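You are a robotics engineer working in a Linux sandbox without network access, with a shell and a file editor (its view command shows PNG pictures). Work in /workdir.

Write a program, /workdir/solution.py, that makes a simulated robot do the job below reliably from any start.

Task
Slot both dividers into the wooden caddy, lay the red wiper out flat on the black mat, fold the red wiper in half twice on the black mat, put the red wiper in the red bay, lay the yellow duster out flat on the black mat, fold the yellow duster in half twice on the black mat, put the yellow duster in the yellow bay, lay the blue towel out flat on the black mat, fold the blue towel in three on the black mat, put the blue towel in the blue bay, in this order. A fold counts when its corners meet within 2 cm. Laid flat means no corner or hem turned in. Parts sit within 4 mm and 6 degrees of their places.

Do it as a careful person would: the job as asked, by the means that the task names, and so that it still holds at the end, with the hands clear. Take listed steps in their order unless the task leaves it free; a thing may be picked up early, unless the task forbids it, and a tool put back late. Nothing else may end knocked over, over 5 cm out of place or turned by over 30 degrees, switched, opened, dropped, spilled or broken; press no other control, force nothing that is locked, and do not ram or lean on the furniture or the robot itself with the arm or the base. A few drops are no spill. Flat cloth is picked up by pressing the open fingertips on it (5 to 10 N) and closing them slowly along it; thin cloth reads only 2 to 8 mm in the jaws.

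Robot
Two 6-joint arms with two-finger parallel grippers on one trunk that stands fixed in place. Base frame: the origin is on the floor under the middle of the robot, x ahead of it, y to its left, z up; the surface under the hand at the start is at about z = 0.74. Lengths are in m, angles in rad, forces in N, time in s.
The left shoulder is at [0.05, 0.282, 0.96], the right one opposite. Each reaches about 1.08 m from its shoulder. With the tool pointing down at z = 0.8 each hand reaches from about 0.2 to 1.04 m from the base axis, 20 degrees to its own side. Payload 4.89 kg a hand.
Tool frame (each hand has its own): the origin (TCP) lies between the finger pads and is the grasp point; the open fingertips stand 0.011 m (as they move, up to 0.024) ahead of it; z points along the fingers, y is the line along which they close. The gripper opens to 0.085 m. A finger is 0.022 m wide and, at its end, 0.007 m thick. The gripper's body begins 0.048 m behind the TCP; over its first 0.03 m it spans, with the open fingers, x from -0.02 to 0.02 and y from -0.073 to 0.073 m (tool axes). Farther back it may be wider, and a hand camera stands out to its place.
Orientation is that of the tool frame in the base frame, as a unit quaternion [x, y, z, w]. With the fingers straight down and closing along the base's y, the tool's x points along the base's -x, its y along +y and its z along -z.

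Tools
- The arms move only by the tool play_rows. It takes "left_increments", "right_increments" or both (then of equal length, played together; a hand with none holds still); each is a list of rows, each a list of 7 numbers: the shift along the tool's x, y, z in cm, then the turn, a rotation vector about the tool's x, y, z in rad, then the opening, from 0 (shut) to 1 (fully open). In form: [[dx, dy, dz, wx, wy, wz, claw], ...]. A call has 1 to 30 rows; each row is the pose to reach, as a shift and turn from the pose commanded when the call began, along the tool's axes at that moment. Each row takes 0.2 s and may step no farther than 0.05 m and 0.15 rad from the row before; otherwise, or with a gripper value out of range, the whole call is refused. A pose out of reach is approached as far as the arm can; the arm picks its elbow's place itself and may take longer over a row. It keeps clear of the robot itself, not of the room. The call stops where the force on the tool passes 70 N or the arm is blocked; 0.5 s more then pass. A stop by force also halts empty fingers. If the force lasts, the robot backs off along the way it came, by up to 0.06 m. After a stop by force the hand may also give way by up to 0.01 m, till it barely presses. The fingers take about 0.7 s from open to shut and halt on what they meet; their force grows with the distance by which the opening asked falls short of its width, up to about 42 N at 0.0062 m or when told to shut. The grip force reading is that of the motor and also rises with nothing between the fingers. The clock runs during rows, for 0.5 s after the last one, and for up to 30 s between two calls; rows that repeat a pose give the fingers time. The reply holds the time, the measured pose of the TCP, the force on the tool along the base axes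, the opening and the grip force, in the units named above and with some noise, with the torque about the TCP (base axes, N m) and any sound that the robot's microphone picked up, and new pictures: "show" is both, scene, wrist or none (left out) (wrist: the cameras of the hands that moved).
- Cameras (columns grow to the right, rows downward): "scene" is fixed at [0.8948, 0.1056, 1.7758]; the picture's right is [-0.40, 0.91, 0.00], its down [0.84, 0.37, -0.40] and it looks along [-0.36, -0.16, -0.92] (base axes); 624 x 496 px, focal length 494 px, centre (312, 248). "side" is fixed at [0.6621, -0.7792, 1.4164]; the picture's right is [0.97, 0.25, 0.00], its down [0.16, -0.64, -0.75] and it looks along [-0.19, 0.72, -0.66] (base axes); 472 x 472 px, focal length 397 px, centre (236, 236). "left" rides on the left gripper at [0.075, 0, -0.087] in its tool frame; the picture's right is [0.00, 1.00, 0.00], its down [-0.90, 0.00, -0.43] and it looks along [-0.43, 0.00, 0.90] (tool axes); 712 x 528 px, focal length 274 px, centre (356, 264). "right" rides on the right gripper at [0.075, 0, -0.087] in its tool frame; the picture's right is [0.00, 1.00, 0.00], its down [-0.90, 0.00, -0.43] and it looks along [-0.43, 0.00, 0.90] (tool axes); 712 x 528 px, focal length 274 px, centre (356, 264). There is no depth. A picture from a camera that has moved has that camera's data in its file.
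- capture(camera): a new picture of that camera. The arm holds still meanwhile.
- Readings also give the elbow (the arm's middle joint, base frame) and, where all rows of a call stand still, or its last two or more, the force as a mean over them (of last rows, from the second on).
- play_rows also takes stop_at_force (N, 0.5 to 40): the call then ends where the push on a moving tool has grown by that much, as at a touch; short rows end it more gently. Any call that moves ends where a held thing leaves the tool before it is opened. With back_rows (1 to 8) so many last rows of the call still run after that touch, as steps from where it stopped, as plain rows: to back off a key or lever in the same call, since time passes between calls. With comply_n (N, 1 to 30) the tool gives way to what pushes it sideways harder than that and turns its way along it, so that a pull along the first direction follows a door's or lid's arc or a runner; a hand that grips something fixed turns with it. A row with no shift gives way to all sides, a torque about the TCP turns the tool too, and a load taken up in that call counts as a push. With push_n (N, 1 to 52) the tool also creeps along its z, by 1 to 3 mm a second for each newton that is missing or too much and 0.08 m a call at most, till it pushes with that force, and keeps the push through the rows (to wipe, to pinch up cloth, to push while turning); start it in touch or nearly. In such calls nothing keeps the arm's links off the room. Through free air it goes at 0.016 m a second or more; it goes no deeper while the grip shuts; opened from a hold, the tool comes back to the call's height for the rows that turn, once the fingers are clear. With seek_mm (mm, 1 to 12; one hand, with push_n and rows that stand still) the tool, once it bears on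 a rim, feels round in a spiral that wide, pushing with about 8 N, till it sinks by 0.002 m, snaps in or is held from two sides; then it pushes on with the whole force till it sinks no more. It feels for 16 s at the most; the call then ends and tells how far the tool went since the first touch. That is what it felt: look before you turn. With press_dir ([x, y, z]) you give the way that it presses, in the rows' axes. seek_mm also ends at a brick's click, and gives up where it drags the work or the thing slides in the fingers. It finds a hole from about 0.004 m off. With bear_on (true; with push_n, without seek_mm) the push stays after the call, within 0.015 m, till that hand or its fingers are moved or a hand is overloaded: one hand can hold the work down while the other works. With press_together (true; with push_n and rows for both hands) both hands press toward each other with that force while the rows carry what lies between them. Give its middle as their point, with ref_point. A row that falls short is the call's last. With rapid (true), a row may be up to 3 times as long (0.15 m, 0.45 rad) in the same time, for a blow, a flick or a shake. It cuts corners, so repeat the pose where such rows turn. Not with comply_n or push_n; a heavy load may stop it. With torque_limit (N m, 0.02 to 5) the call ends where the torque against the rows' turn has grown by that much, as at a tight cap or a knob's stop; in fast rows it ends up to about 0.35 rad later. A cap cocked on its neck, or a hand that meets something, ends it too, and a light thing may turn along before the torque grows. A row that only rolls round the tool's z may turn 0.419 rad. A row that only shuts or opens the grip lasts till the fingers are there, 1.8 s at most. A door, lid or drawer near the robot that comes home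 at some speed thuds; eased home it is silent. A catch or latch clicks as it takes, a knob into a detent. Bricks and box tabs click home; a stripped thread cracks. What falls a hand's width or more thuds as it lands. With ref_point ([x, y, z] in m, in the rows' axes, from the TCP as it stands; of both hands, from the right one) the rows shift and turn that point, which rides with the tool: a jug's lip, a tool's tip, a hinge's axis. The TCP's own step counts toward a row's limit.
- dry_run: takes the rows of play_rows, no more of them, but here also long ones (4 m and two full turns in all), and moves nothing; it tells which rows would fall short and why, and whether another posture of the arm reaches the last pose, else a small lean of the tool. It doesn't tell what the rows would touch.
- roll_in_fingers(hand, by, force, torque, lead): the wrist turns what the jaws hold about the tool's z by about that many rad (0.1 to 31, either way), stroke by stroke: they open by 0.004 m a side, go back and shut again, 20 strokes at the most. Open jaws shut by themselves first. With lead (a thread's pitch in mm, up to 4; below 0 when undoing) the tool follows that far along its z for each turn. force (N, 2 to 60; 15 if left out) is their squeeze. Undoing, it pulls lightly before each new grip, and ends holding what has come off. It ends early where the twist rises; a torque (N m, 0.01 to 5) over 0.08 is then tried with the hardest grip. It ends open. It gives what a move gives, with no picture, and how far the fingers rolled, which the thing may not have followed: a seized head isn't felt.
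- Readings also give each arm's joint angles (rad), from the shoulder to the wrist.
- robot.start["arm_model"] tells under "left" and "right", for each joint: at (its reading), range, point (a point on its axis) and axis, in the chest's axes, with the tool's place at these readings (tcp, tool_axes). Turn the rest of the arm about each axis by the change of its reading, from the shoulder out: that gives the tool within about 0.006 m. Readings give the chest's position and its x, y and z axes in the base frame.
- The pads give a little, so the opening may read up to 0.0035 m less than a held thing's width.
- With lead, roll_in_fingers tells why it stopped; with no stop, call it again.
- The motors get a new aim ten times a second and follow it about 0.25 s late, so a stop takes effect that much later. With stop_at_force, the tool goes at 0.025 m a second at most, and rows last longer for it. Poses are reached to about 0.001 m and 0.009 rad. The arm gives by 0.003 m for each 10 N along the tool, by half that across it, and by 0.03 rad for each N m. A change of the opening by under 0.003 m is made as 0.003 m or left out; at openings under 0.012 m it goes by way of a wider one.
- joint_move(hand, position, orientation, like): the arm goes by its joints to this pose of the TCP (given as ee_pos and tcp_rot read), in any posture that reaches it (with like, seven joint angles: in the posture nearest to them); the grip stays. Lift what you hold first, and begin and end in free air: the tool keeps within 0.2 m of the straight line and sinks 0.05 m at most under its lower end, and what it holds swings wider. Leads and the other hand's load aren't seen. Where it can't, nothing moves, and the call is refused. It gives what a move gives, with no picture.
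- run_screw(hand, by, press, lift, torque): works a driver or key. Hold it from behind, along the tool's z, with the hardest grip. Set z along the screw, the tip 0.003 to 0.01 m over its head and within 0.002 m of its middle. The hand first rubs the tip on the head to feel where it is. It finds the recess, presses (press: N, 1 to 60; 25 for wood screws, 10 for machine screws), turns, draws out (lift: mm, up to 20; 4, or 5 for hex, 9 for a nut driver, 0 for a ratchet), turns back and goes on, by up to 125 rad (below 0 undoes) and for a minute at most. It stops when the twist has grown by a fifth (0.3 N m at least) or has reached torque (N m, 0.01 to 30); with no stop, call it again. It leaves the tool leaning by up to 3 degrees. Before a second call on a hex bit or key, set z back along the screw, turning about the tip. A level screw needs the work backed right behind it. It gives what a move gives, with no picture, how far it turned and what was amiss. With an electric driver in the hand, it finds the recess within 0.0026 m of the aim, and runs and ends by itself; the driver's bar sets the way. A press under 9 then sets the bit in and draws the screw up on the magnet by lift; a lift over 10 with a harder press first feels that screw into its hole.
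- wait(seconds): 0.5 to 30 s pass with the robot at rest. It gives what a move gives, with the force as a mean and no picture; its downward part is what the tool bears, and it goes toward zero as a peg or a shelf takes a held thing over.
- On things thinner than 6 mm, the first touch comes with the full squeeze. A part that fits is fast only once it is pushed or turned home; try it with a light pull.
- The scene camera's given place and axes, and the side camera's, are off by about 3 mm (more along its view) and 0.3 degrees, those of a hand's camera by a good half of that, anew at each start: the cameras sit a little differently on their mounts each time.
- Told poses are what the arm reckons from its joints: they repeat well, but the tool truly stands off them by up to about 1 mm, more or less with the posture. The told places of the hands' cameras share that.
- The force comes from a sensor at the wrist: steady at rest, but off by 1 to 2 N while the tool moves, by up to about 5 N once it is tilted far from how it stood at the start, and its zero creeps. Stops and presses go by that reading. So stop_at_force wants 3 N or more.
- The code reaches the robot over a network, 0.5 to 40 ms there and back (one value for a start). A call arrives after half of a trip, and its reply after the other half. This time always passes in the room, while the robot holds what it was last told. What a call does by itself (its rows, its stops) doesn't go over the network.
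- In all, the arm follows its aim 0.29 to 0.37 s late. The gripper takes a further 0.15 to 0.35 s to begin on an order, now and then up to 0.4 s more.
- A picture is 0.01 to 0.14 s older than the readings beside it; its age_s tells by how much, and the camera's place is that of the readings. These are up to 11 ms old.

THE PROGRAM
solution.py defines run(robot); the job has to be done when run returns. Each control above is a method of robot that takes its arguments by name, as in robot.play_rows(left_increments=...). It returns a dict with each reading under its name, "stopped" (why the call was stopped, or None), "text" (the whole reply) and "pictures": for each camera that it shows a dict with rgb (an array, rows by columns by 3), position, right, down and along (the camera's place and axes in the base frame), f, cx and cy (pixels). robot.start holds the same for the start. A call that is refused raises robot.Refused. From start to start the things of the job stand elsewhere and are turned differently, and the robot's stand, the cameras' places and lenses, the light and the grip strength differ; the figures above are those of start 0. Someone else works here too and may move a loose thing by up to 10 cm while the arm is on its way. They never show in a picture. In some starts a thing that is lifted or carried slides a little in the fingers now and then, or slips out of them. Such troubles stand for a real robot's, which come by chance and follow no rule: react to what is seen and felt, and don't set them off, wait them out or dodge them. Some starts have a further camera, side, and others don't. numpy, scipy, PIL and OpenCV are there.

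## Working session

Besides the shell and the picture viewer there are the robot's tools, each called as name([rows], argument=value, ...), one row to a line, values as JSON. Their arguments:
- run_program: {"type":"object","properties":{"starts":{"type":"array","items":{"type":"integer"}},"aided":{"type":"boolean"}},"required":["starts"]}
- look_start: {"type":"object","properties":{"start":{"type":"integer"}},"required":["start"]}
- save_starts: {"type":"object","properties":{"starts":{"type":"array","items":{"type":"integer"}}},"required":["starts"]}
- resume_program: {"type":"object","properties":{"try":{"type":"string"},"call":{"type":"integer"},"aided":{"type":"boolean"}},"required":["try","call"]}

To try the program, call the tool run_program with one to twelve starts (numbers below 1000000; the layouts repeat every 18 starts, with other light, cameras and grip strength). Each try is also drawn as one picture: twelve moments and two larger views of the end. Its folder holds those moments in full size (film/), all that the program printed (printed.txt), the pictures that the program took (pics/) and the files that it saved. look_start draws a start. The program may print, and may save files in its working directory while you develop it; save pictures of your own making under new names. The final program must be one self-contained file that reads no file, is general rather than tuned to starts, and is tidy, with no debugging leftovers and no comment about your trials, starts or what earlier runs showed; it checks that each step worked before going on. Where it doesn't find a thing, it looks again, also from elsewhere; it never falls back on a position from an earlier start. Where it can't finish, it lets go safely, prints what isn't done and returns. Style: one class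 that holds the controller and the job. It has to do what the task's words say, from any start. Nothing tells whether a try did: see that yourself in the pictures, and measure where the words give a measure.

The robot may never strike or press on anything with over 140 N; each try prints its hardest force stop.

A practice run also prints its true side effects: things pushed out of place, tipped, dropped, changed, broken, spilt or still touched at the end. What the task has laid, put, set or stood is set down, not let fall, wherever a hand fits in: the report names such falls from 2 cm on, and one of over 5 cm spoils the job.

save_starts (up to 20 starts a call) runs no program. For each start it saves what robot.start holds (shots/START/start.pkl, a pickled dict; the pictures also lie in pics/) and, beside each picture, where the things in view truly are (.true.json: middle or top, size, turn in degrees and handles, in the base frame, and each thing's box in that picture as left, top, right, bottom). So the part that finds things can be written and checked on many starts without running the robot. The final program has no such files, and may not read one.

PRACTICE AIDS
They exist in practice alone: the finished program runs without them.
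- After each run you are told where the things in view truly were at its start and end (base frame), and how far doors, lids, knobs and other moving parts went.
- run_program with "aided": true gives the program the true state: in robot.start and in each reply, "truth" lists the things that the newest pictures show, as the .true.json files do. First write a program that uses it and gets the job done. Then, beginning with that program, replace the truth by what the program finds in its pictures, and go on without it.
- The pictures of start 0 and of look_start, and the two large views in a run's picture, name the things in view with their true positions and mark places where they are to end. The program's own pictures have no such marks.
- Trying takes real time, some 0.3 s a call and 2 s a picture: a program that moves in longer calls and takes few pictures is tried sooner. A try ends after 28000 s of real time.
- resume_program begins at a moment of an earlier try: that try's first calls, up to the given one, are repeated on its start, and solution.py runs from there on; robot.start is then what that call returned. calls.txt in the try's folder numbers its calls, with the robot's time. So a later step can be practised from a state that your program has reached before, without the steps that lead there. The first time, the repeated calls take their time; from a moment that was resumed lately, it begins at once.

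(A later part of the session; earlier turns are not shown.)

```bash
cd /workdir && cat src/p0.py src/p1.py
```

```text
"""Slot two dividers into a caddy, then lay out, fold and stow three cloths."""
import itertools

import cv2
import numpy as np
from scipy import ndimage
from scipy.spatial.transform import Rotation

HANDS = ("left", "right")
SIDE = {"left": 1, "right": -1}
OTHER = {"left": "right", "right": "left"}
BRISK = dict(step=0.07, turn=0.3, rapid=True)   # pace for moves through free air
SWING = 5                   # rows that one swing of a hanging cloth lasts; moves of that length leave it still
UP = np.array([0.0, 0.0, 1.0])
TABLE = 0.74                # height of the work surface
JAW = 0.085                 # full opening of a gripper
FINGERTIP = 0.024           # nearly shut fingertips stand this far ahead of the TCP
MAT_SIZE, MAT_THICKNESS = 0.33, 0.004
PINCH = 0.04                # opening with which flat cloth is pinched up
HEM_INSET = 0.016           # a finger this far in from a hem stands fully on the cloth
COLOURS = {"red": (2, 15, 0.42), "yellow": (47, 11, 0.45), "blue": (216, 16, 0.3)}  # hue, its spread, least saturation

# The caddy in its own axes, x along its long sides. Boxes are (middle x, middle y, size x, size y).
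CADDY = (0, 0, 0.394, 0.324)
PATCHES = {"red": (-0.095, 0.07, 0.158, 0.142), "yellow": (0.095, 0.07, 0.158, 0.142), "blue": (0, -0.085, 0.348, 0.11)}
SLOTS = {"long": (0, -0.016, 0.372, 0.006), "short": (0, 0.0695, 0.006, 0.163)}
FLOOR, POSTS, RIM = TABLE + 0.006, TABLE + 0.04, TABLE + 0.044
DIVIDER_HEIGHT, DIVIDER_TOP = 0.048, TABLE + 0.056      # the top of one that stands in the rest


class CaddyJob:
    """The controller and the job. A step that goes wrong raises RuntimeError and is tried again."""

    def __init__(self, robot):
        self.robot = robot
        self.state = dict(robot.start)
        self.pos, self.rot, self.gap = {}, {}, {}   # what each hand was last told
        self.unsure = set()                         # hands whose aim the robot has changed by itself
        for hand in HANDS:
            self.pos[hand], self.rot[hand] = self.measured(hand)
            self.gap[hand] = min(JAW, self.opening(hand))
            self.gap[hand] *= self.gap[hand] > 0.012  #D
        self.mat = self.caddy = None

    # ------------------------------------------------------------------ geometry

    @staticmethod
    def unit(v):
        return np.asarray(v, float) / max(np.linalg.norm(v), 1e-9)

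    @staticmethod
    def distance(a, b):
        """Distance as seen from above."""
        return float(np.hypot(a[0] - b[0], a[1] - b[1]))

    @staticmethod
    def heading(v):
        return float(np.arctan2(v[1], v[0]))

    @staticmethod
    def toward(angle):
        return np.array([np.cos(angle), np.sin(angle)])

    @staticmethod
    def left_of(v):
        return np.array([-v[1], v[0]])

    @staticmethod
    def wrap(angle, period=2 * np.pi):
        return (angle + period / 2) % period - period / 2

    @staticmethod
    def at(xy, z):
        return np.array([xy[0], xy[1], z], float)

    @staticmethod
    def spin(angle):
        return Rotation.from_rotvec(UP * angle)

    @staticmethod
    def down(yaw=0.0, pitch=0.0, roll=0.0):
        """Fingers down and closing across the heading yaw; pitch leans the wrist toward that heading."""
        return Rotation.from_euler("ZYX", [yaw, np.pi + pitch, roll])

    def yaw(self, rot):
        return self.wrap(self.heading(rot.apply([0, 1, 0])) - np.pi / 2)

    @staticmethod
    def retreat(gap):
        """How far the fingertips draw back as the fingers swing open."""
        return 0.057 - np.sqrt(0.057 ** 2 - (gap / 2 - 0.006) ** 2)

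    def tips(self, xy, z, yaw, pitch=0.0, gap=None):
        """The waypoint that puts the lowest edge of the fingertips at height z over xy."""
        rot = self.down(yaw, pitch)
        return self.at(xy, z + 0.011 * abs(np.sin(pitch))) - rot.apply(UP * FINGERTIP), rot, gap

    # ------------------------------------------------------------------ the arms

    @staticmethod
    def arm_base(hand):
        return np.array([0.06, 0.42 * SIDE[hand], 0.96])

    def easy_yaw(self, hand, pos):
        """The yaw at which the last joint is in the middle of its range."""
        reach = np.asarray(pos[:2]) - self.arm_base(hand)[:2]
        return self.heading(reach) + SIDE[hand] * np.arcsin(min(1.0, 0.127 / np.linalg.norm(reach)))

    def unwound(self, hand, pos, yaw):
        middle = self.easy_yaw(hand, pos)
        return middle + self.wrap(yaw - middle)

    def within_twist(self, hand, pos, yaw):
        middle = self.easy_yaw(hand, pos)
        return float(np.clip(yaw, middle - 2.85, middle + 2.85))

    def wrist(self, hand, pos, rot):
        """The three wrist joints, from the tool inward."""
        outer = pos - rot.apply(UP * 0.242)
        normal = self.at(self.left_of(self.toward(self.easy_yaw(hand, outer))), 0)
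        middle = outer - 0.1 * self.unit(np.cross(rot.apply(UP), normal))
        return outer, middle, middle + SIDE[hand] * 0.127 * normal

    def reaches(self, hand, pos, rot, *_):
        return np.linalg.norm(self.wrist(hand, pos, rot)[2] - self.arm_base(hand)) < 0.805

    def clearance(self, poses):
        """The least room between the two hands and wrists, each taken as a set of balls."""
        hand_balls = (((0, 0.045, -0.055), 0.025), ((0, -0.045, -0.055), 0.025), ((0.075, 0, -0.095), 0.028),
                      ((-0.04, 0, -0.12), 0.03), ((0, 0, -0.12), 0.045), ((0, 0, -0.18), 0.045))
        balls = []
        for hand, (pos, rot, *_) in poses.items():
            outer, middle, inner = self.wrist(hand, pos, rot)
            balls.append([(pos + rot.apply(centre), radius) for centre, radius in hand_balls]
                         + [(outer, 0.055), (middle, 0.055), (middle + 0.3 * (middle - outer), 0.05), (inner, 0.06)])
        return min(np.linalg.norm(p - q) - r - s for (p, r), (q, s) in itertools.product(*balls))

    def measured(self, hand):
        return np.array(self.state[hand + "_ee_pos"]), Rotation.from_quat(self.state[hand + "_tcp_rot"])

    def opening(self, hand):
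        return self.state[hand + "_opening"]

    def force(self, hand):
        return np.array(self.state[hand + "_wrist_force"])

    def holds(self, hand):
        return self.gap[hand] == 0 and self.opening(hand) > 0.001

    def play(self, paths, may_slip=False, **options):
        """Play rows given as (position, rotation, gap) in the base frame. True if they ended at a touch."""
        count = max(len(path) for path in paths.values())
        paths = {hand: list(path) + [path[-1]] * (count - len(path)) for hand, path in paths.items()}
        for first in range(0, max(count - 1, 1), 29):
            rows = {}
            for hand, path in paths.items():
                back = self.rot[hand].inv()
                rows[hand + "_increments"] = [
                    np.r_[100 * back.apply(pos - self.pos[hand]), (back * rot).as_rotvec(), min(gap / JAW, 1)].tolist()
                    for pos, rot, gap in path[first:first + 30]]
            self.state.update(self.robot.play_rows(**rows, **options))
            stopped, short = self.state["stopped"], False
            yielding = bool(stopped) or "push_n" in options
            for hand, path in paths.items():
                self.pos[hand], self.rot[hand], self.gap[hand] = path[:first + 30][-1]
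                pos, rot = self.measured(hand)
                shift, turn = np.linalg.norm(pos - self.pos[hand]), (rot * self.rot[hand].inv()).magnitude()
                short |= shift > 0.03 or turn > 0.14
                if yielding or hand in self.unsure or shift > 0.003:
                    self.pos[hand] = pos
                if turn > 0.03:
                    self.rot[hand] = rot
                (self.unsure.add if yielding else self.unsure.discard)(hand)
            if stopped and (may_slip if "left the tool" in stopped else "stop_at_force" in options):
                return True
            if stopped or (short and "push_n" not in options):
                raise RuntimeError(stopped or "a pose is out of reach")
        return False

    def move(self, routes, step=0.045, turn=0.135, beat=1, **options):
        """Take each hand through its waypoints (position, rotation, gap); what is left out or None stays.

        Each leg lasts a multiple of beat rows.
        """
        paths = {hand: [] for hand in routes}
        now = {hand: (self.pos[hand], self.rot[hand], self.gap[hand]) for hand in routes}
        for leg in range(max(len(route) for route in routes.values())):
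            goal, turns, count = {}, {}, 1
            for hand, route in routes.items():
                point = route[min(leg, len(route) - 1)]
                point = (*point, None, None) if isinstance(point, tuple) else (point, None, None)
                goal[hand] = tuple(old if new is None else new for old, new in zip(now[hand], point))
                (p0, r0, _), (p1, r1, _) = now[hand], goal[hand]
                angle = self.unwound(hand, p1, self.yaw(r1)) - self.unwound(hand, p0, self.yaw(r0))
                lean = ((self.spin(angle) * r0).inv() * r1).as_rotvec()
                turns[hand] = angle, lean
                count = max(count, np.linalg.norm(p1 - p0) / step, (abs(angle) + np.linalg.norm(lean)) / turn)
            for hand in routes:
                (p0, r0, _), (p1, _, gap), (angle, lean) = now[hand], goal[hand], turns[hand]
                paths[hand] += [(p0 + (p1 - p0) * f, self.spin(angle * f) * r0 * Rotation.from_rotvec(lean * f), gap)
                                for f in np.linspace(0, 1, beat * int(np.ceil(count / beat)) + 1)[1:]]
            now = goal
        return self.play(paths, **options)

    def go(self, hand, pos=None, rot=None, gap=None, **options):
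        return self.move({hand: [(pos, rot, gap)]}, **options)

    def rise(self, hands=HANDS, height=0.1):
        self.move({hand: [self.at(self.pos[hand], max(self.pos[hand][2], TABLE + height))] for hand in hands})

    def aside(self, hand):
        """Where a hand waits while the other one works over the mat."""
        return self.mat + [0.03, SIDE[hand] * 0.38, 0.27], self.down(), JAW

    # ------------------------------------------------------------------ seeing

    def picture(self, camera):
        return self.robot.capture(camera=camera)["pictures"][camera]

    @staticmethod
    def project(pic, points):
        rays = np.asarray(points, float) - pic["position"]
        depth = np.maximum(rays @ pic["along"], 1e-6)
        return np.stack([pic["cx"] - 0.5 + pic["f"] * (rays @ pic["right"]) / depth,
                         pic["cy"] - 0.5 + pic["f"] * (rays @ pic["down"]) / depth], -1).astype(np.float32)

    def sample(self, pic, points):
        """The colours (0 to 1) that a picture shows at a grid of points in space."""
        return cv2.remap(pic["rgb"].astype(np.float32) / 255, self.project(pic, points), None, cv2.INTER_LINEAR)

    def top_view(self, pic, centre, half, cell=0.001):
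        """The level square around centre as seen from above; rows run along x and columns along y."""
        ticks = np.arange(-half, half + cell / 2, cell)
        return self.sample(pic, centre + np.stack(np.broadcast_arrays(ticks[:, None], ticks[None, :], 0), -1))

    @staticmethod
    def balanced(view):
        """Hue, saturation and value of a view, with the camera's colour cast taken out."""
        pixels, cast = view[::3, ::3].reshape(-1, 3), 1
        for share in (0, 50):
            grey = pixels[(pixels / cast).min(1) > np.maximum(0.2, 0.72 * (pixels / cast).max(1))]
            if len(grey):
                cast = np.median(grey[grey[:, 1] >= np.percentile(grey[:, 1], share)], axis=0)
                cast /= cast.mean()
        return cv2.split(cv2.cvtColor(cv2.GaussianBlur(view / cast, (0, 0), 0.8), cv2.COLOR_RGB2HSV))

    def colour_mask(self, view, colour, least=None):
        hue, saturation, value = self.balanced(view)
        middle, spread, usual = COLOURS[colour]
        return (np.abs(self.wrap(hue - middle, 360)) < spread) & (saturation > (least or usual)) & (value * saturation > 0.04)

    @staticmethod
    def area(outline):
        following = np.roll(outline, -1, 0)
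        return 0.5 * float(np.sum(outline[:, 0] * following[:, 1] - outline[:, 1] * following[:, 0]))

    def outlines(self, mask, centre, half, cell=0.001, least=0.002):
        """The blobs of a top view, largest first, each as an anticlockwise ring of points 1 mm apart."""
        mask = cv2.morphologyEx(mask.astype(np.uint8), cv2.MORPH_CLOSE, np.ones((3, 3), np.uint8))
        found = []
        for contour in cv2.findContours(mask, cv2.RETR_EXTERNAL, cv2.CHAIN_APPROX_NONE)[0]:
            if cv2.contourArea(contour) * cell ** 2 > least:
                ring = ndimage.gaussian_filter1d(contour[:, 0, ::-1] * cell + centre[:2] - half, 1, axis=0, mode="wrap")
                ring = np.vstack([ring, ring[:1]])
                run = np.r_[0, np.cumsum(np.linalg.norm(np.diff(ring, axis=0), axis=1))]
                ring = np.stack([np.interp(np.arange(0, run[-1], 0.001), run, column) for column in ring.T], 1)
                found.append(ring if self.area(ring) > 0 else ring[::-1])
        return sorted(found, key=self.area, reverse=True)

    @staticmethod
    def fit_line(points):
        """A point on the line through the points, and its direction from the first to the last."""
        middle = points.mean(0)
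        direction = np.linalg.svd(points - middle, full_matrices=False)[2][0]
        return middle, direction * np.sign(direction @ (points[-1] - points[0]) + 1e-12)

    @staticmethod
    def crossing(first, second):
        (p, u), (q, v) = first, second
        return p + u * np.linalg.lstsq(np.stack([u, -v], 1), q - p, rcond=None)[0][0]

    def fit_quad(self, outline):
        """The corners, anticlockwise, at which the four main sides of an outline would meet."""
        quad = cv2.boxPoints(cv2.minAreaRect((outline * 1000).astype(np.float32))).astype(float) / 1000
        quad = quad if self.area(quad) > 0 else quad[::-1]
        for band in (0.03, 0.008):
            lines = []
            for start, end in zip(quad, np.roll(quad, -1, 0)):
                along = self.unit(end - start)
                share = (outline - start) @ along / max(self.distance(start, end), 1e-6)
                near = (np.abs(share - 0.5) < 0.38) & (np.abs((outline - start) @ self.left_of(along)) < band)
                points = outline[near][np.argsort(share[near])]
                lines.append(self.fit_line(points) if len(points) > 20 else (start, along))
            quad = np.array([self.crossing(lines[i - 1], lines[i]) for i in range(4)])
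        return quad

    def straight_run(self, points):
        """How far a row of points runs on straight from its first one."""
        for count in range(12, len(points), 3):
            normal = self.left_of(self.unit(points[count] - points[0]))
            if np.abs((points[:count] - points[0]) @ normal).max() > 0.002 + 0.00003 * count:
                return count / 1000
        return len(points) / 1000

    def corners(self, outline):
        """The points of a cloth's outline. Their doubt is near 0 where they look like a corner lying free."""
        before, after = outline - np.roll(outline, 10, 0), np.roll(outline, -10, 0) - outline
        bend = np.arctan2(before[:, 0] * after[:, 1] - before[:, 1] * after[:, 0], np.sum(before * after, 1))
        found = []
        for index in np.flatnonzero((bend > 0.6) & (bend == ndimage.maximum_filter1d(bend, 21, mode="wrap"))):
            arms = [outline[(index + way * np.arange(3, len(outline) // 2)) % len(outline)] for way in (1, -1)]
            runs = [self.straight_run(arm) for arm in arms]
            lines = [self.fit_line(arm[1:int(1000 * np.clip(run - 0.005, 0.022, 0.045))]) for arm, run in zip(arms, runs)]
            sides = [direction for _, direction in lines]
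            angle = np.degrees(np.arccos(np.clip(sides[0] @ sides[1], -1, 1)))
            blunt = self.distance(self.crossing(*lines), outline[index])
            doubt = (abs(angle - 89) / 12 + min(max(blunt - 0.002, 0) / 0.003, 2)
                     + sum(max(0.06 - run, 0) / 0.025 for run in runs))
            found.append(dict(index=index, point=outline[index], sides=sides, runs=runs, angle=angle, doubt=doubt))
        return found

    def cloth_outline(self, pic, colour, around, half=0.33):
        """The outline of a cloth near a place, or None."""
        centre = self.at(around, self.mat[2] + 0.002)
        view = self.top_view(pic, centre, half)
        mask = self.colour_mask(view, colour)
        x, y = (centre[axis] - half + 0.001 * np.arange(len(mask)) - self.mat[axis] for axis in (0, 1))
        mask &= ~((x[:, None] < 0.28) & (y[None, :] < -0.186))
        found = self.outlines(mask, centre, half)
        self.view = view, centre[:2] - half, pic  #D
        return min(found, key=lambda outline: self.distance(outline.mean(0), around), default=None)

    def look_at_cloth(self, colour, around=None):
        """Look down on a cloth with the left hand and return its outline."""
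        around = self.mat if around is None else around
        for _ in range(3):
            eye = self.at(around, TABLE + (0.33 if self.distance(around, self.mat) < 0.15 else 0.26))
            while not self.reaches("left", eye, self.down()):
                eye[0] -= 0.02
            self.move({"left": [(eye, self.down(), JAW)], "right": [self.aside("right")]})
            outline = self.cloth_outline(self.picture("left"), colour, around)
            if outline is None:
                break
            if self.distance(outline.mean(0), around) < 0.12:
                self.draw(outline, colour)  #D
                return outline
            around = outline.mean(0)
        raise RuntimeError(f"the {colour} cloth is not in sight")
```

```bash
cd /workdir && cat src/p2.py src/p3.py
```

```text
    # ------------------------------------------------------------------ finding the mat, the caddy and the dividers
    # Where a thing lies is given as (x, y, yaw).

    def placed(self, pose, local):
        return pose[:2] + np.asarray(local)[..., :2] @ self.spin(pose[2]).as_matrix()[:2, :2].T

    def local(self, pose, points):
        return (np.asarray(points)[..., :2] - pose[:2]) @ self.spin(pose[2]).as_matrix()[:2, :2]

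    @staticmethod
    def box_corners(box):
        return np.array(box[:2]) + np.array([[-1, -1], [1, -1], [1, 1], [-1, 1]]) * box[2:] / 2

    def match_boxes(self, parts, centre, half, cell):
        """The pose at which boxes cover most of their masks, and how much they cover."""
        best = None, -1
        for yaw in np.radians(np.arange(-30, 31, 3)):
            score = 0
            for box, mask in parts:
                cells = self.placed(np.array([0, 0, yaw]), self.box_corners(box))[:, ::-1] / cell + 64
                stencil = cv2.fillConvexPoly(np.zeros((129, 129), np.float32), np.int32(cells * 16), 1, shift=4)
                score += cv2.filter2D(np.float32(mask), -1, stencil / stencil.sum(), borderType=cv2.BORDER_CONSTANT)
            if score.max() > best[1]:
                best = np.r_[centre[:2] - half + cell * np.argwhere(score > score.max() - 0.005).mean(0), yaw], score.max()
        return best

    def fit_boxes(self, pic, pose, boxes, z, reaches):
        """Refine a pose so that the sides of its boxes lie on the edges in a picture."""
        starts = np.vstack([self.box_corners(box) for box in boxes])
        sides = np.vstack([np.roll(self.box_corners(box), -1, 0) for box in boxes]) - starts
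        marks = (starts[:, None] + sides[:, None] * np.linspace(0.08, 0.92, 96)[:, None]).reshape(-1, 2)
        pose, scale, nadir = np.array(pose), 0.0, pic["position"][:2]
        for reach in reaches:
            points = nadir + (1 + scale) * (self.placed(pose, marks) - nadir)
            normals = np.repeat([self.toward(self.heading(side) + pose[2] + np.pi / 2) for side in sides], 96, 0)
            offsets = np.arange(-reach, reach, 0.0001)
            grid = points[:, None] + normals[:, None] * offsets[:, None]
            colours = self.sample(pic, np.dstack([grid, np.full(grid.shape[:2], z)])).reshape(-1, 8, len(offsets), 3)
            slopes = ndimage.gaussian_filter1d(colours.mean(1), 6, axis=1, order=1, mode="nearest")
            misses = offsets[np.linalg.norm(slopes, axis=2).argmax(1)]
            points, normals = points.reshape(-1, 8, 2).mean(1), normals[::8]
            terms = np.c_[normals, np.sum(self.left_of((points - pose[:2]).T).T * normals, 1),
                          np.sum((points - nadir) * normals, 1)]
            change = np.zeros(4)
            for spread in np.geomspace(reach, 0.0005, 6):
                weights = 1 / (1 + ((misses - terms @ change) / spread) ** 2)
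                change = np.linalg.lstsq(terms * weights[:, None], misses * weights, rcond=None)[0]
            pose, scale = pose + change[:3], scale + change[3]
        return pose

    def mat_in(self, pic):
        centre = self.at(pic["position"], TABLE + MAT_THICKNESS)
        _, saturation, value = self.balanced(self.top_view(pic, centre, 0.6, 0.004))
        light = np.percentile(value[(saturation < 0.25) & (value > 0)], 80)
        dark = (saturation < 0.25) & (value < 0.66 * light) & (value > 0)
        box = (0, 0, MAT_SIZE, MAT_SIZE)
        pose, score = self.match_boxes([(box, 4.0 * dark), ((0, 0, 0.37, 0.37), -3.77 * dark)], centre, 0.6, 0.004)
        self.score = score  #D
        return self.fit_boxes(pic, pose, [box], centre[2], (0.012, 0.005)) if score > 0.75 else None

    def caddy_in(self, pic):
        centre = self.at(pic["position"], FLOOR)
        view = self.top_view(pic, centre, 0.6, 0.004)
        pose, score = self.match_boxes([(box, self.colour_mask(view, colour, 0.33) / 3) for colour, box in PATCHES.items()],
                                       centre, 0.6, 0.004)
        self.score = score  #D
        return self.fit_boxes(pic, pose, PATCHES.values(), FLOOR, (0.009, 0.004, 0.003)) if score > 0.65 else None

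    def look_from(self, hand, point, z, yaw=0.0):
        self.move({hand: [self.at(self.pos[hand], max(self.pos[hand][2], TABLE + 0.12)),
                          *[(self.at(point, z), self.down(yaw), JAW)] * 3]}, **BRISK)
        return self.picture(hand)

    def search(self, hand, finder, around, name):
        """Look for a thing from over a place and from round about it, and once more from right over the thing."""
        for shift in ((0, 0), (0.12, 0), (0, 0.12 * SIDE[hand]), (0, -0.12 * SIDE[hand]), (-0.08, 0)):
            pose = finder(self.look_from(hand, around[:2] + np.array(shift), TABLE + 0.33))
            if pose is not None and self.distance(pose, self.pos[hand]) > 0.04:
                pose = finder(self.look_from(hand, pose, TABLE + 0.33))
            if pose is not None:
                return pose
        raise RuntimeError(f"the {name} is not in sight")

    def find_mat(self):
        self.move({"right": [(np.array([0.45, -0.4, TABLE + 0.3]), self.down(), JAW)]}, **BRISK)
        self.mat = self.at(self.search("left", self.mat_in, np.array([0.45, 0.05]), "black mat"), TABLE + MAT_THICKNESS)

    def find_caddy(self):
        self.move({"left": [self.aside("left")]}, **BRISK)
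        self.caddy = self.search("right", self.caddy_in, self.aside("right")[0] if self.caddy is None else self.caddy, "caddy")

    def gauge_caddy(self):
        """Measure where the caddy is from opposite views, in which the errors of the camera's mount cancel."""
        told, seen = [], []
        for along, way in ((-0.09, 1), (0.09, 1), (0.09, -1), (-0.09, -1)):
            pic = self.look_from("right", self.placed(self.caddy, (along, 0)), TABLE + 0.23, self.caddy[2] + way * np.pi / 2)
            pose = self.caddy_in(pic)
            if pose is None or self.distance(pose, self.caddy) > 0.012:
                raise RuntimeError("the caddy has moved")
            self.note('CADDY', pose)  #D
            told.append(pic["position"][:2])
            seen.append(self.local(pose, told[-1]))
        yaw = self.heading([-1, 1, 1, -1] @ np.array(told)) - self.heading([-1, 1, 1, -1] @ np.array(seen))
        self.caddy = np.r_[self.placed(np.r_[np.mean(told, 0), yaw], -np.mean(seen, 0)), yaw]

    def divider_in(self, pic):
        """The pose and length of the longest brown thing outside the caddy, or None."""
        centre = self.at(pic["position"], DIVIDER_TOP)
        hue, saturation, value = self.balanced(self.top_view(pic, centre, 0.36))
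        light = np.percentile(value[(saturation < 0.25) & (value > 0)], 80)
        mask = cv2.medianBlur(np.uint8((np.abs(hue - 23) < 14) & (saturation > 0.15) & (value < 0.95 * light)), 5)
        shell = self.placed(self.caddy, self.box_corners(np.add(CADDY, (0, 0, 0.012, 0.012)))) - centre[:2]
        shell = np.vstack([shell * (pic["position"][2] - DIVIDER_TOP) / (pic["position"][2] - z) for z in (TABLE, RIM)])
        cv2.fillConvexPoly(mask, cv2.convexHull(np.int32((shell[:, ::-1] + 0.36) * 1000)), 0)
        self.mask = mask  #D
        found = []
        for outline in self.outlines(mask, centre, 0.36, least=0.0007):
            points = outline[::2]
            ends = points[list(divmod(np.linalg.norm(points[:, None] - points, axis=2).argmax(), len(points)))]
            length = self.distance(*ends)
            first, last = (outline[np.linalg.norm(outline - end, axis=1) < 0.012].mean(0) for end in ends)
            pose = np.r_[(first + last) / 2, self.heading(last - first), length]
            if 0.14 < length < 0.4 and np.ptp(self.local(pose, outline)[:, 1]) < 0.09 and self.distance(pose, self.caddy) < 0.45:
                found.append(pose)
        return max(found, key=lambda pose: pose[3], default=None)

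    def gauge_divider(self, length):
        """Where the divider of this length stands, as the mean of two opposite views that agree."""
        pose = self.search("right", self.divider_in, self.placed(self.caddy, (0.28, 0)), "divider")
        yaw, before = self.easy_yaw("right", pose) + self.wrap(pose[2] + np.pi / 2 - self.easy_yaw("right", pose), np.pi), None
        for _ in range(5):
            view = self.within_twist("right", pose, self.unwound("right", pose, yaw))
            pic = self.look_from("right", pose[:2] + 0.075 * self.toward(view), DIVIDER_TOP + 0.13, view)
            pose = self.divider_in(pic)
            if pose is None:
                break
            self.note('DIV', pose)  #D
            if abs(pose[3] - length) < 0.04 * length + 0.004:
                pose = self.fit_boxes(pic, pose[:3], [(0, 0, length, 0.006)], DIVIDER_TOP, (0.003, 0.003, 0.0025))
                self.note('DIV', pose)  #D
                if before is not None and self.distance(pose, before) < 0.008:
                    return np.r_[(pose[:2] + before[:2]) / 2, pose[2]]
                before, yaw = pose, yaw + np.pi
        raise RuntimeError("the divider is not to be found standing")

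    # ------------------------------------------------------------------ slotting a divider in

    def settle(self, pos, rot):
        """Bring the right hand to a pose as closely as its readings allow."""
        self.move({"right": [(pos, rot)] * 2})
        for _ in range(2):
            now, turned = self.measured("right")
            if self.distance(now, pos) < 0.0005 and (rot * turned.inv()).magnitude() < 0.003:
                break
            self.move({"right": [(self.pos["right"] + pos - now, rot * turned.inv() * self.rot["right"])] * 2})

    def along_line(self, point, heading):
        """The right hand's easiest turn in which its fingers close across a line."""
        easy = self.easy_yaw("right", point)
        return self.down(easy + self.wrap(heading - easy, np.pi))

    def take_divider(self, length):
        """Lift a divider out of the rest. Return how far its middle lies from the fingers, along the tool's x."""
        pose = self.gauge_divider(length)
        middle, rot = self.at(pose, DIVIDER_TOP - 0.003), self.along_line(pose, pose[2])
        grip = middle + rot.apply([0.028 * (length > 0.3), 0, 0])   # two posts stand beside the long one's middle
        self.go("right", grip + UP * 0.08, rot, 0.026, **BRISK)
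        self.settle(grip + UP * 0.035, rot)
        if self.go("right", self.at(self.pos["right"], grip[2]), stop_at_force=4):
            raise RuntimeError("the fingers met the divider")
        self.move({"right": [(None, None, 0.0)] * 2})
        aside = rot.inv().apply(middle - self.measured("right")[0])[0]
        self.go("right", self.pos["right"] + UP * 0.058, step=0.015)
        if not 0.002 < self.opening("right") < 0.008:
            raise RuntimeError("the divider is not in the hand")
        return aside

    def lower_into_slot(self, box, aside):
        """Feel the held divider down past the rim and the posts; an end that lands on them is moved over."""
        length, middle = max(box[2:]), self.placed(self.caddy, box[:2])
        rot = self.along_line(middle, self.caddy[2] + np.pi / 2 * (box[3] > box[2]))
        along, across, hold = rot.apply([1, 0, 0]), rot.apply([0, 1, 0]), DIVIDER_HEIGHT - 0.003
        self.go("right", self.at(middle, self.pos["right"][2]) - along * aside, rot)
        misses = np.zeros(2, int)
        for _ in range(16):
            ends = 0.001 * ((misses + 1) // 2) * (-1) ** misses
            self.settle(self.at(middle, RIM + hold + 0.005) - along * aside + across * ends.mean(),
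                        rot * self.spin((ends[0] - ends[1]) / length))
            force, torque = self.force("right")[2], np.array(self.state["right_torque"])
            for level in (RIM, POSTS):
                met = self.move({"right": [self.at(self.pos["right"], level + hold - 0.0035)] * 2}, step=0.003, stop_at_force=5)
                tipping = (self.state["right_torque"] - torque) @ across / (length / 2)
                tipping *= abs(tipping) > 0.75
                self.note('RES', 'RP'[level < RIM] + '!' * met + f"{self.force('right')[2] - force:.1f}/{tipping:.1f}")  #D
                if met or tipping or self.force("right")[2] - force > 3:
                    break
            else:
                self.go("right", self.at(self.pos["right"], FLOOR + hold - 0.003), step=0.004, stop_at_force=10)
                if self.measured("right")[0][2] < FLOOR + hold + 0.005:
                    return
            if level == RIM:
                aside += 0.0012 * np.sign(tipping)
            else:
                misses += [tipping >= 0, tipping <= 0]
            self.go("right", self.at(self.pos["right"], RIM + hold + 0.005))
        raise RuntimeError("the divider does not go in")

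    def slot_divider(self, name):
        self.lower_into_slot(SLOTS[name], self.take_divider(max(SLOTS[name][2:])))
        self.move({"right": [(None, None, 0.026), self.pos["right"] + UP * 0.06]})

    # ------------------------------------------------------------------ handling cloth
    # A grip is a dict: the point to pinch, the direction "out" along which the fingers close (toward the
    # loose flap beside the ridge), and the yaw and pitch of the hand.

    def surface(self, point):
        on_mat = np.abs(np.asarray(point[:2]) - self.mat[:2]).max() < MAT_SIZE / 2 + 0.02
        return self.mat[2] - (0 if on_mat else MAT_THICKNESS)

    @staticmethod
    def hem_grip(corner, side, inset=0.028):
        """The grip near a corner whose ridge runs beside the given one of its two hems."""
        along, across = corner["sides"][side], corner["sides"][1 - side]
        return dict(point=corner["point"] + along * HEM_INSET + across * inset, out=-across)

    def stances(self, hand, grip, goal, turn, leans=(0.0,)):
        """The (cost, yaw, pitch) with which a hand can take a grip and bring it to goal, turning by turn."""
        if "yaw" in grip:
            options = [(self.unwound(hand, grip["point"], grip["yaw"]), grip["pitch"])]
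        else:
            options = itertools.product(self.heading(grip["out"]) + np.pi * np.arange(-2.5, 3), leans)
        found = []
        for yaw, pitch in options:
            strain = max(abs(yaw - self.easy_yaw(hand, grip["point"])), abs(yaw + turn - self.easy_yaw(hand, goal)))
            if strain < 2.7 and self.reaches(hand, *self.tips(grip["point"], TABLE + 0.07, yaw, pitch)):
                found.append((0.2 * strain + 3 * abs(pitch) + 0.3 * (pitch > 0), yaw, pitch))
        return sorted(found)

    def plan_pair(self, grips):
        """Give two grips the stances with which the hands get side by side untouched. Return the cost or None."""
        line = grips["left"]["point"] - grips["right"]["point"]
        turn, span = self.wrap(np.pi / 2 - self.heading(line)), np.linalg.norm(line)
        middle = grips["right"]["point"] + line / 2
        choices = [self.stances(hand, grips[hand], self.mat + [0, SIDE[hand] * span / 2, 0], turn, (0, -0.3, 0.3))
                   for hand in HANDS]
        for choice in sorted(itertools.product(*choices), key=lambda pair: pair[0][0] + pair[1][0]):
            room = min(self.clearance({
                hand: self.tips(middle + SIDE[hand] * span / 2 * self.toward(self.heading(line) + turn * f),
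                                TABLE, yaw + turn * f, pitch)
                for hand, (_, yaw, pitch) in zip(HANDS, choice)}) for f in (0, 0.3, 0.6, 1))
            if room > 0.022:
                for hand, (_, yaw, pitch) in zip(HANDS, choice):
                    grips[hand] = dict(grips[hand], yaw=yaw, pitch=pitch)
                return choice[0][0] + choice[1][0] + 0.2 * abs(turn)
        return None

    @staticmethod
    def middle(grips):
        return np.mean([grip["point"] for grip in grips.values()], axis=0)

    def hold_at(self, hand, grip, height, gap=None):
        yaw = self.within_twist(hand, grip["point"], grip["yaw"])
        return self.tips(grip["point"], self.mat[2] + height, yaw, grip["pitch"], gap)

    def approach(self, grips, gap, layers=1):
        """Bring the open fingertips down to just over the cloth."""
        self.move({hand: [self.hold_at(hand, grip, self.surface(grip["point"]) - self.mat[2] - self.retreat(gap) + height, gap)
                          for height in (0.07, 0.015, 0.002 + 0.0012 * layers)] for hand, grip in grips.items()})

    def pinch(self, grips, gap=PINCH, layers=1):
        """Press the open fingertips on the cloth, close them along it and lift a little. True if all hold."""
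        self.approach(grips, gap, layers)
        self.play({hand: [(self.pos[hand] + self.at(grip.get("give", (0, 0)), 0) * shut, self.rot[hand], gap * (1 - shut))
                          for shut in (0, 0, 0, 0, 1, 1)] for hand, grip in grips.items()}, push_n=6)
        self.move({hand: [self.pos[hand] + UP * 0.02] for hand in grips}, may_slip=True)
        self.tag += ' o' + '/'.join(f'{self.opening(h) * 1000:.1f}' for h in grips)  #D
        return all(self.holds(hand) for hand in grips)

    def release(self, grips, gap=0.05):
        """Open the fingers while they press on the cloth; the outer one draws the pinched ridge flat again."""
        self.play({hand: [(self.pos[hand], self.rot[hand], 0)] * 4 for hand in grips}, may_slip=True, push_n=5)
        self.play({hand: [(self.pos[hand] + self.at(grip["out"] * wide / 2, -self.retreat(wide)), self.rot[hand], wide)
                          for wide in np.linspace(0, gap, 7)[1:]] for hand, grip in grips.items()})
        self.rise(grips)

    def put_back(self, grips):
        """Undo a pinch where it was made."""
        self.move({hand: [self.pos[hand] - UP * 0.016] for hand in grips}, may_slip=True)
        self.release({hand: dict(grip, out=grip["out"] * ("give" in grip)) for hand, grip in grips.items()})

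    def carry(self, grips, path, **options):
        """Move the hands as one through (middle, turn, height over the mat). Return the grips as they then are."""
        grips = {hand: dict(grip, point=(self.pos[hand] + self.rot[hand].apply(UP * FINGERTIP))[:2])
                 for hand, grip in grips.items()}
        routes, moved = {hand: [] for hand in grips}, {}
        for (middle, turn, height), (hand, grip) in itertools.product(path, grips.items()):
            spin = self.spin(turn).as_matrix()[:2, :2]
            moved[hand] = dict(grip, point=middle + spin @ (grip["point"] - self.middle(grips)),
                               yaw=grip["yaw"] + turn, out=spin @ grip["out"])
            routes[hand].append(self.hold_at(hand, moved[hand], height))
        self.move(routes, **options)
        return moved

    def lift(self, grips, goal, height, abreast=np.pi / 2):
        """Lift with both hands, swinging them round each other until the left lies toward the heading abreast."""
        start, turn = self.middle(grips), self.wrap(abreast - self.heading(grips["left"]["point"] - grips["right"]["point"]))
        return self.carry(grips, [(start + (goal - start) * f, turn * f, height * f ** 0.6) for f in (1 / 3, 2 / 3, 1)])

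    def tauten(self, most):
        """Draw the hands apart until the cloth between them pulls, then ease off. True if it did pull."""
        pulled = self.move({hand: [self.pos[hand] + [0, SIDE[hand] * most / 2, 0]] for hand in HANDS},
                           step=0.003, stop_at_force=3)
        pull = (self.force("right") - self.force("left"))[1] / 2
        self.tag += f' d{(self.pos["left"][1] - self.pos["right"][1]) * 1000:.0f} F{pull:.0f}' + '' * pulled + '?' * (not pulled)  #D
        ease = 0.002 + 0.0005 * np.clip(pull, 0, 12)
        self.move({hand: [self.pos[hand] - [0, SIDE[hand] * ease, 0]] for hand in HANDS})
        return pulled
```

```bash
cd /workdir && cat src/p4.py src/p5.py
```

```text
    # ------------------------------------------------------------------ a cloth that hangs from one hand
    # Places on it are reckoned from the holding hand, in axes that turn with that hand.

    @staticmethod
    def peg(holder, z=1.29):
        """Where a hand holds up a cloth for the other one."""
        return np.array([0.6, SIDE[holder] * 0.03, z])

    def level(self, hand):
        """Fingers nearly level and pointing at the hanging cloth, the camera under them."""
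        return self.down(-SIDE[hand] * 1.05, -1.35)

    def side_view(self, colour, holder):
        """The hanging cloth as the other hand sees it, on the upright plane (across, up) through the holding hand."""
        pic, (top, rot) = self.picture(OTHER[holder]), self.measured(holder)
        across = self.at(self.left_of(self.unit((top - pic["position"])[:2])), 0)
        ticks = np.linspace(-0.21, 0.21, 421)
        view = self.sample(pic, top + ticks[:, None, None] * across + (ticks[None, :, None] - 0.21) * UP)
        mask = self.colour_mask(view, colour, 0.2)
        found = [outline for outline in self.outlines(mask, np.array([0, -0.21]), 0.21, least=0.001)
                 if np.abs(outline[outline[:, 1] > -0.16, 0]).min(initial=1) < 0.04]
        self.hung(view, pic, colour, top, across, found)  #D
        if not found:
            raise RuntimeError("the cloth slipped out of the hand")
        inside = cv2.fillPoly(np.zeros((421, 421), np.uint8), [np.int32((found[0] + [0.21, 0.42])[:, ::-1] * 1000 + 0.5)], 1)
        back = self.spin(-self.yaw(rot))
        return dict(outline=found[0], outside=ndimage.distance_transform_edt(inside == 0) / 1000,
                    eye=back.apply(pic["position"] - top), across=back.apply(across),
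                    name=self.imname,  #D
                    )

    def scan(self, colour, holder):
        """Turn the hanging cloth in front of the other hand's camera and return the views."""
        hand, top, views = OTHER[holder], self.peg(holder), []
        rot = self.level(hand)
        yaw = -SIDE[holder] * np.pi / 2
        self.move({holder: [(top, self.down(yaw))] * 2,
                   hand: [(self.at(top - rot.apply(UP * 0.195), 0.985), rot, JAW)]}, beat=SWING, **BRISK)
        top[2] = min(top[2], 0.945 - self.side_view(colour, holder)["outline"][:, 1].min())
        for index in range(1, 7):
            self.move({holder: [(top, self.down(yaw + SIDE[holder] * index * np.pi / 6))] * 2})
            views.append(self.side_view(colour, holder))
        self.views = views  #D
        return views

    @staticmethod
    def misfit(views, points):
        """How far points lie outside of the cloth's outlines, at the worst."""
        worst = 0
        for view in views:
            rays = points - view["eye"]
            seen = view["eye"] - rays * (view["eye"][:2] @ view["eye"][:2] / (rays[:, :2] @ view["eye"][:2]))[:, None]
            cells = [1000 * (seen @ view["across"] + 0.21), 1000 * (seen[:, 2] + 0.42)]
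            worst = np.maximum(worst, ndimage.map_coordinates(view["outside"], cells, order=1, mode="nearest"))
        return worst

    def locate(self, views, view, point):
        """The place in space of a point on the outline of one view."""
        seen = point[0] * view["across"] + point[1] * UP
        places = seen + np.linspace(-0.1, 0.1, 101)[:, None] * self.unit(seen - view["eye"])
        misfit = self.misfit(views, places)
        return places[misfit < misfit.min() + 0.001].mean(0)

    def lowest_tip(self, views):
        """The lowest point of the hanging cloth, with the level direction in which its tip is broadest."""
        tips = [view["outline"][view["outline"][:, 1].argmin()] for view in views]
        widths = [np.ptp(view["outline"][np.linalg.norm(view["outline"] - tip, axis=1) < 0.03, 0])
                  for view, tip in zip(views, tips)]
        point = np.median([self.locate(views, view, tip) for view, tip in zip(views, tips)], axis=0)
        broadest = self.heading(sum(width * self.toward(2 * self.heading(view["across"])) for view, width in zip(views, widths))) / 2
        return dict(point=point, headings=(broadest, broadest + np.pi), up=0.013, deep=0.02)

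    def best_shoulder(self, views, missed):
        """The point on the hanging cloth's lower hem that stands out nearest to a side corner, or None."""
        found = []
        for view in views:
            for corner in self.corners(view["outline"]):
                outward = -self.unit(sum(corner["sides"]))
                point = self.locate(views, view, corner["point"])
                if abs(outward[0]) > 0.3 and outward[1] < 0.3 and 0.175 < np.linalg.norm(point) < 0.3:
                    out = view["across"] * np.sign(outward[0])
                    across = point + UP * 0.01 - out * 0.015 + np.linspace(-0.04, 0.04, 81)[:, None] * np.cross(UP, out)
                    bulk = np.sum(self.misfit(views, across) < 0.002) / 1000
                    cost = (max(np.linalg.norm(point), 0.215) + 0.5 * bulk + 0.0006 * max(corner["angle"], 80)
                            + 4 * self.misfit(views, point[None])[0]
                            + sum(0.05 for place in missed if np.linalg.norm(place - point) < 0.025))
                    found.append(dict(point=point, headings=(self.heading(out),), up=0.01, deep=0.024, cost=cost,
                                      seen=(view["name"], corner["point"]),  #D
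                                      ))
        return min(found, default=None, key=lambda one: one["cost"] - 0.01 * min(3, sum(
            np.linalg.norm(one["point"] - other["point"]) < 0.012 for other in found)))

    def nip(self, holder, target):
        """Take a point of the hanging cloth with the other hand and bring the hands side by side. True if both hold."""
        hand = OTHER[holder]
        rot = self.level(hand)
        ahead = self.at(self.toward(self.yaw(rot)), 0)
        top = self.peg(holder, min(self.peg(holder)[2], 0.96 - target["point"][2]))
        yaw = min((self.unwound(holder, top, self.yaw(rot) + np.pi - heading) for heading in target["headings"]),
                  key=lambda yaw: abs(yaw - self.easy_yaw(holder, top)))
        yaw = self.within_twist(holder, top, yaw)
        place = top + self.spin(yaw).apply(target["point"]) + UP * target["up"] + ahead * (target["deep"] - FINGERTIP)
        self.move({holder: [(top, self.down(yaw))], hand: [(place - ahead * 0.13, rot, 0.046)]}, beat=SWING, **BRISK)
        self.move({hand: [place - ahead * 0.05]})
        self.aimed(hand, top + self.spin(yaw).apply(target["point"]), target)  #D
        self.move({hand: [place, place, (None, None, 0.0)]}, step=0.025)
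        self.tag += f' n{self.opening(hand) * 1000:.1f}'  #D
        if not self.holds(hand):
            self.go(hand, place - ahead * 0.1, gap=0.04)
            return False
        line = top - place
        span = max(np.linalg.norm(line) - 0.03, 0.17)
        routes = {holder: [], hand: []}
        for f in (1 / 3, 2 / 3, 1):
            middle = (1 - f) * (place + line / 2) + f * np.array([0.6, 0, 1.1])
            half = self.unit((1 - f) * self.unit(line) + f * np.array([0, SIDE[holder], 0])) * span / 2
            turn = f * (SIDE[holder] * np.pi / 2 - self.yaw(rot))
            routes[holder].append((middle + half, self.down(self.within_twist(holder, middle + half, yaw + turn))))
            routes[hand].append((middle - half, self.down(self.yaw(rot) + turn, -1.35 * (1 - f ** 2))))
        self.move(routes)
        self.tauten(0.1)
        return all(self.holds(hand) for hand in HANDS)

    # ------------------------------------------------------------------ laying a cloth out flat

    def runway(self, way, along):
        """A place on the line along which a cloth is dragged onto the mat, toward +x or -x, clear of the robot."""
        return np.array([max(self.mat[0] + way * along, 0.21), self.mat[1] + 0.008])

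    def drag_down(self, grips, way):
        """Drag the cloth that hangs between both hands down onto the mat, and let go."""
        self.carry(grips, [(self.runway(way, -0.23), 0, height) for height in (0.29, 0.25)], beat=SWING)
        path = ((-0.14, 0.21), (0.08, 0.028), (0.11, 0.009), (0.11, 0.004))
        self.carry(grips, [(self.runway(way, along), 0, height) for along, height in path], step=0.035)
        self.release(grips)

    def spread_out(self, grips, way):
        grips = self.lift(grips, self.runway(way, -0.23), 0.28)
        self.tauten(max(0.28 - self.distance(*self.pos.values()), 0.02))
        self.drag_down(grips, way)

    def best_pair(self, outline, corners):
        """The best way to take a cloth by two neighbouring corners, as (cost, grips, way), or None."""
        found = []
        for first, second in itertools.permutations([corner for corner in corners if corner["doubt"] < 2.5], 2):
            line = second["point"] - first["point"]
            span, run = np.linalg.norm(line), (second["index"] - first["index"]) % len(outline) / 1000
            astray = np.arccos(np.clip([first["sides"][0] @ line / span, -second["sides"][1] @ line / span], -1, 1))
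            in_line = span > 0.22 and astray.max() < 0.3
            if not 0.18 < span < 0.295 or astray.max() > 0.9 or not (in_line or 0.225 < run < 0.33):
                continue
            for way in (1, -1):
                grips = {hand: dict(grip, give=-grip["out"] * PINCH / 2)
                         for hand, grip in zip(HANDS[::-way], (self.hem_grip(first, 1), self.hem_grip(second, 0)))}
                if way * line[1] > -0.03 and all(self.can_pinch(grip) for grip in grips.values()):
                    cost = self.plan_pair(grips)
                    if cost is not None:
                        found.append((0.3 * cost + first["doubt"] + second["doubt"] + astray.sum(), grips, way))
        return min(found, key=lambda option: option[0], default=None)

    def can_pinch(self, grip):
        """Whether both fingers stand on the same level and clear of the caddy."""
        fingers = [grip["point"] + way * 0.026 * grip["out"] - self.mat[:2] for way in (1, -1)]
        on_mat = [np.abs(finger).max() < MAT_SIZE / 2 + 0.005 for finger in fingers]
        return on_mat[0] == on_mat[1] and all(finger[1] > -0.16 or finger[0] > 0.3 for finger in fingers)

    def first_grip(self, outline, corners):
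        """The left hand's grip on the most promising tip of a crumpled cloth."""
        middle, found = outline.mean(0), []
        for corner in corners:
            for side in (0, 1):
                grip = self.hem_grip(corner, side)
                if corner["doubt"] > 2.5 or corner["runs"][1 - side] < 0.045:
                    inward = self.unit(self.unit(sum(corner["sides"])) + self.unit(middle - corner["point"]))
                    grip = dict(point=corner["point"] + inward * 0.03, out=self.left_of(inward) if side else -inward)
                grip["body"] = self.heading(sum(corner["sides"]))
                turn = self.wrap(-np.pi / 2 - grip["body"])
                for cost, yaw, pitch in self.stances("left", grip, self.mat, turn, (0, -0.2, 0.2, -0.4, 0.4, -0.6))[:1]:
                    cost += min(corner["doubt"], 4) - 12 * self.distance(corner["point"], middle)
                    cost += 3 * (not self.can_pinch(grip)) - 5 * min(corner["runs"][1 - side], 0.08)
                    cost += sum(2 for point in self.missed if self.distance(point, grip["point"]) < 0.02)
                    found.append((cost, dict(grip, yaw=yaw, pitch=pitch)))
        if not found:
            raise RuntimeError("no tip of the cloth is in reach")
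        return min(found, key=lambda option: option[0])[1]

    def open_up(self, colour, outline, corners):
        """Lift a crumpled cloth, pass it on until it hangs by a corner, and spread it between that and a second one."""
        grip = self.first_grip(outline, corners)
        self.mark('S', [grip])  #D
        if not self.pinch({"left": grip}, 0.038):
            self.missed.append(grip["point"])
            return self.put_back({"left": grip})
        self.missed = []
        self.go("left", self.pos["left"] + self.at(self.unit(self.mat[:2] - grip["point"]) * 0.08, 0.2))
        holder, missed, outs = "left", [], {"left": np.zeros(2)}
        for _ in range(6):
            views, hand = self.scan(colour, holder), OTHER[holder]
            lowest, shoulder = self.lowest_tip(views), self.best_shoulder(views, missed)
            by_corner = lowest["point"][2] < -0.29 and shoulder and len(missed) < 2
            target = shoulder if by_corner else lowest
            if not self.nip(holder, target):
                missed.append(target["point"])
            if self.holds(hand):
                outs[hand] = np.array([-1.0, 0])
                if by_corner and self.holds(holder):
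                    yaws = {hand: self.unwound(hand, self.pos[hand], self.yaw(self.rot[hand])) for hand in HANDS}
                    self.tag += f' y{np.degrees(self.wrap(yaws[holder] + SIDE[holder] * np.pi / 2)):.0f}'  #D
                    return self.drag_down({hand: dict(yaw=yaw - outs[hand].any() * self.wrap(yaw - np.pi / 2, np.pi),
                                                      pitch=0.0, out=outs[hand]) for hand, yaw in yaws.items()}, -1)
                self.move({holder: [(None, None, 0.06), self.pos[holder] + [0, SIDE[holder] * 0.06, 0.06]]})
                holder, missed = hand, []
        raise RuntimeError("no second corner of the cloth could be taken")

    def lies_flat(self, outline):
        quad = self.fit_quad(outline)
        sides = np.linalg.norm(quad - np.roll(quad, -1, 0), axis=1)
        lacking = [np.linalg.norm(outline - point, axis=1).min() for point in quad]
        ring = (quad * 1000).astype(np.float32)
        astray = max(abs(cv2.pointPolygonTest(ring, (1000 * x, 1000 * y), True)) for x, y in outline[::4]) / 1000
        self.note('FLAT', sides, np.array(lacking), astray, self.area(outline))  #D
        return sides.min() > 0.235 and sides.max() < 0.3 and max(lacking) < 0.012 and astray < 0.01

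    def lay_flat(self, colour, around, rounds=25):
        self.missed = []
        for _ in range(rounds):
            try:
                outline = self.look_at_cloth(colour, around)
                around = None
                if self.lies_flat(outline):
                    return outline
                corners = self.corners(outline)
                pair = self.best_pair(outline, corners) if self.area(outline) > 0.028 else None
                if pair:
                    _, grips, way = pair
                    self.mark('P', grips.values())  #D
                    if self.pinch(grips):
                        self.spread_out(grips, way)
                    else:
                        self.put_back(grips)
                else:
                    self.open_up(colour, outline, corners)
                around = outline.mean(0) if self.missed else None
            except RuntimeError as trouble:
                self.note('TROUBLE', trouble); self.tag += ' !'  #D
                self.set_down()
        return None

    def set_down(self):
        """After trouble: lower any cloth still held onto the mat, open and get the hands clear."""
        holding = [hand for hand in HANDS if self.holds(hand)]
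        self.rise()
        for hand in HANDS:
            if hand not in holding:
                self.move({hand: [self.aside(hand)]})
        if holding:
            shift = self.mat - np.mean([self.pos[hand] for hand in holding], axis=0)
            self.move({hand: [self.at(self.pos[hand] + shift, z) for z in (TABLE + 0.3, self.mat[2] + 0.045)]
                       + [(None, None, PINCH)] for hand in holding})
            self.rise(holding)
```

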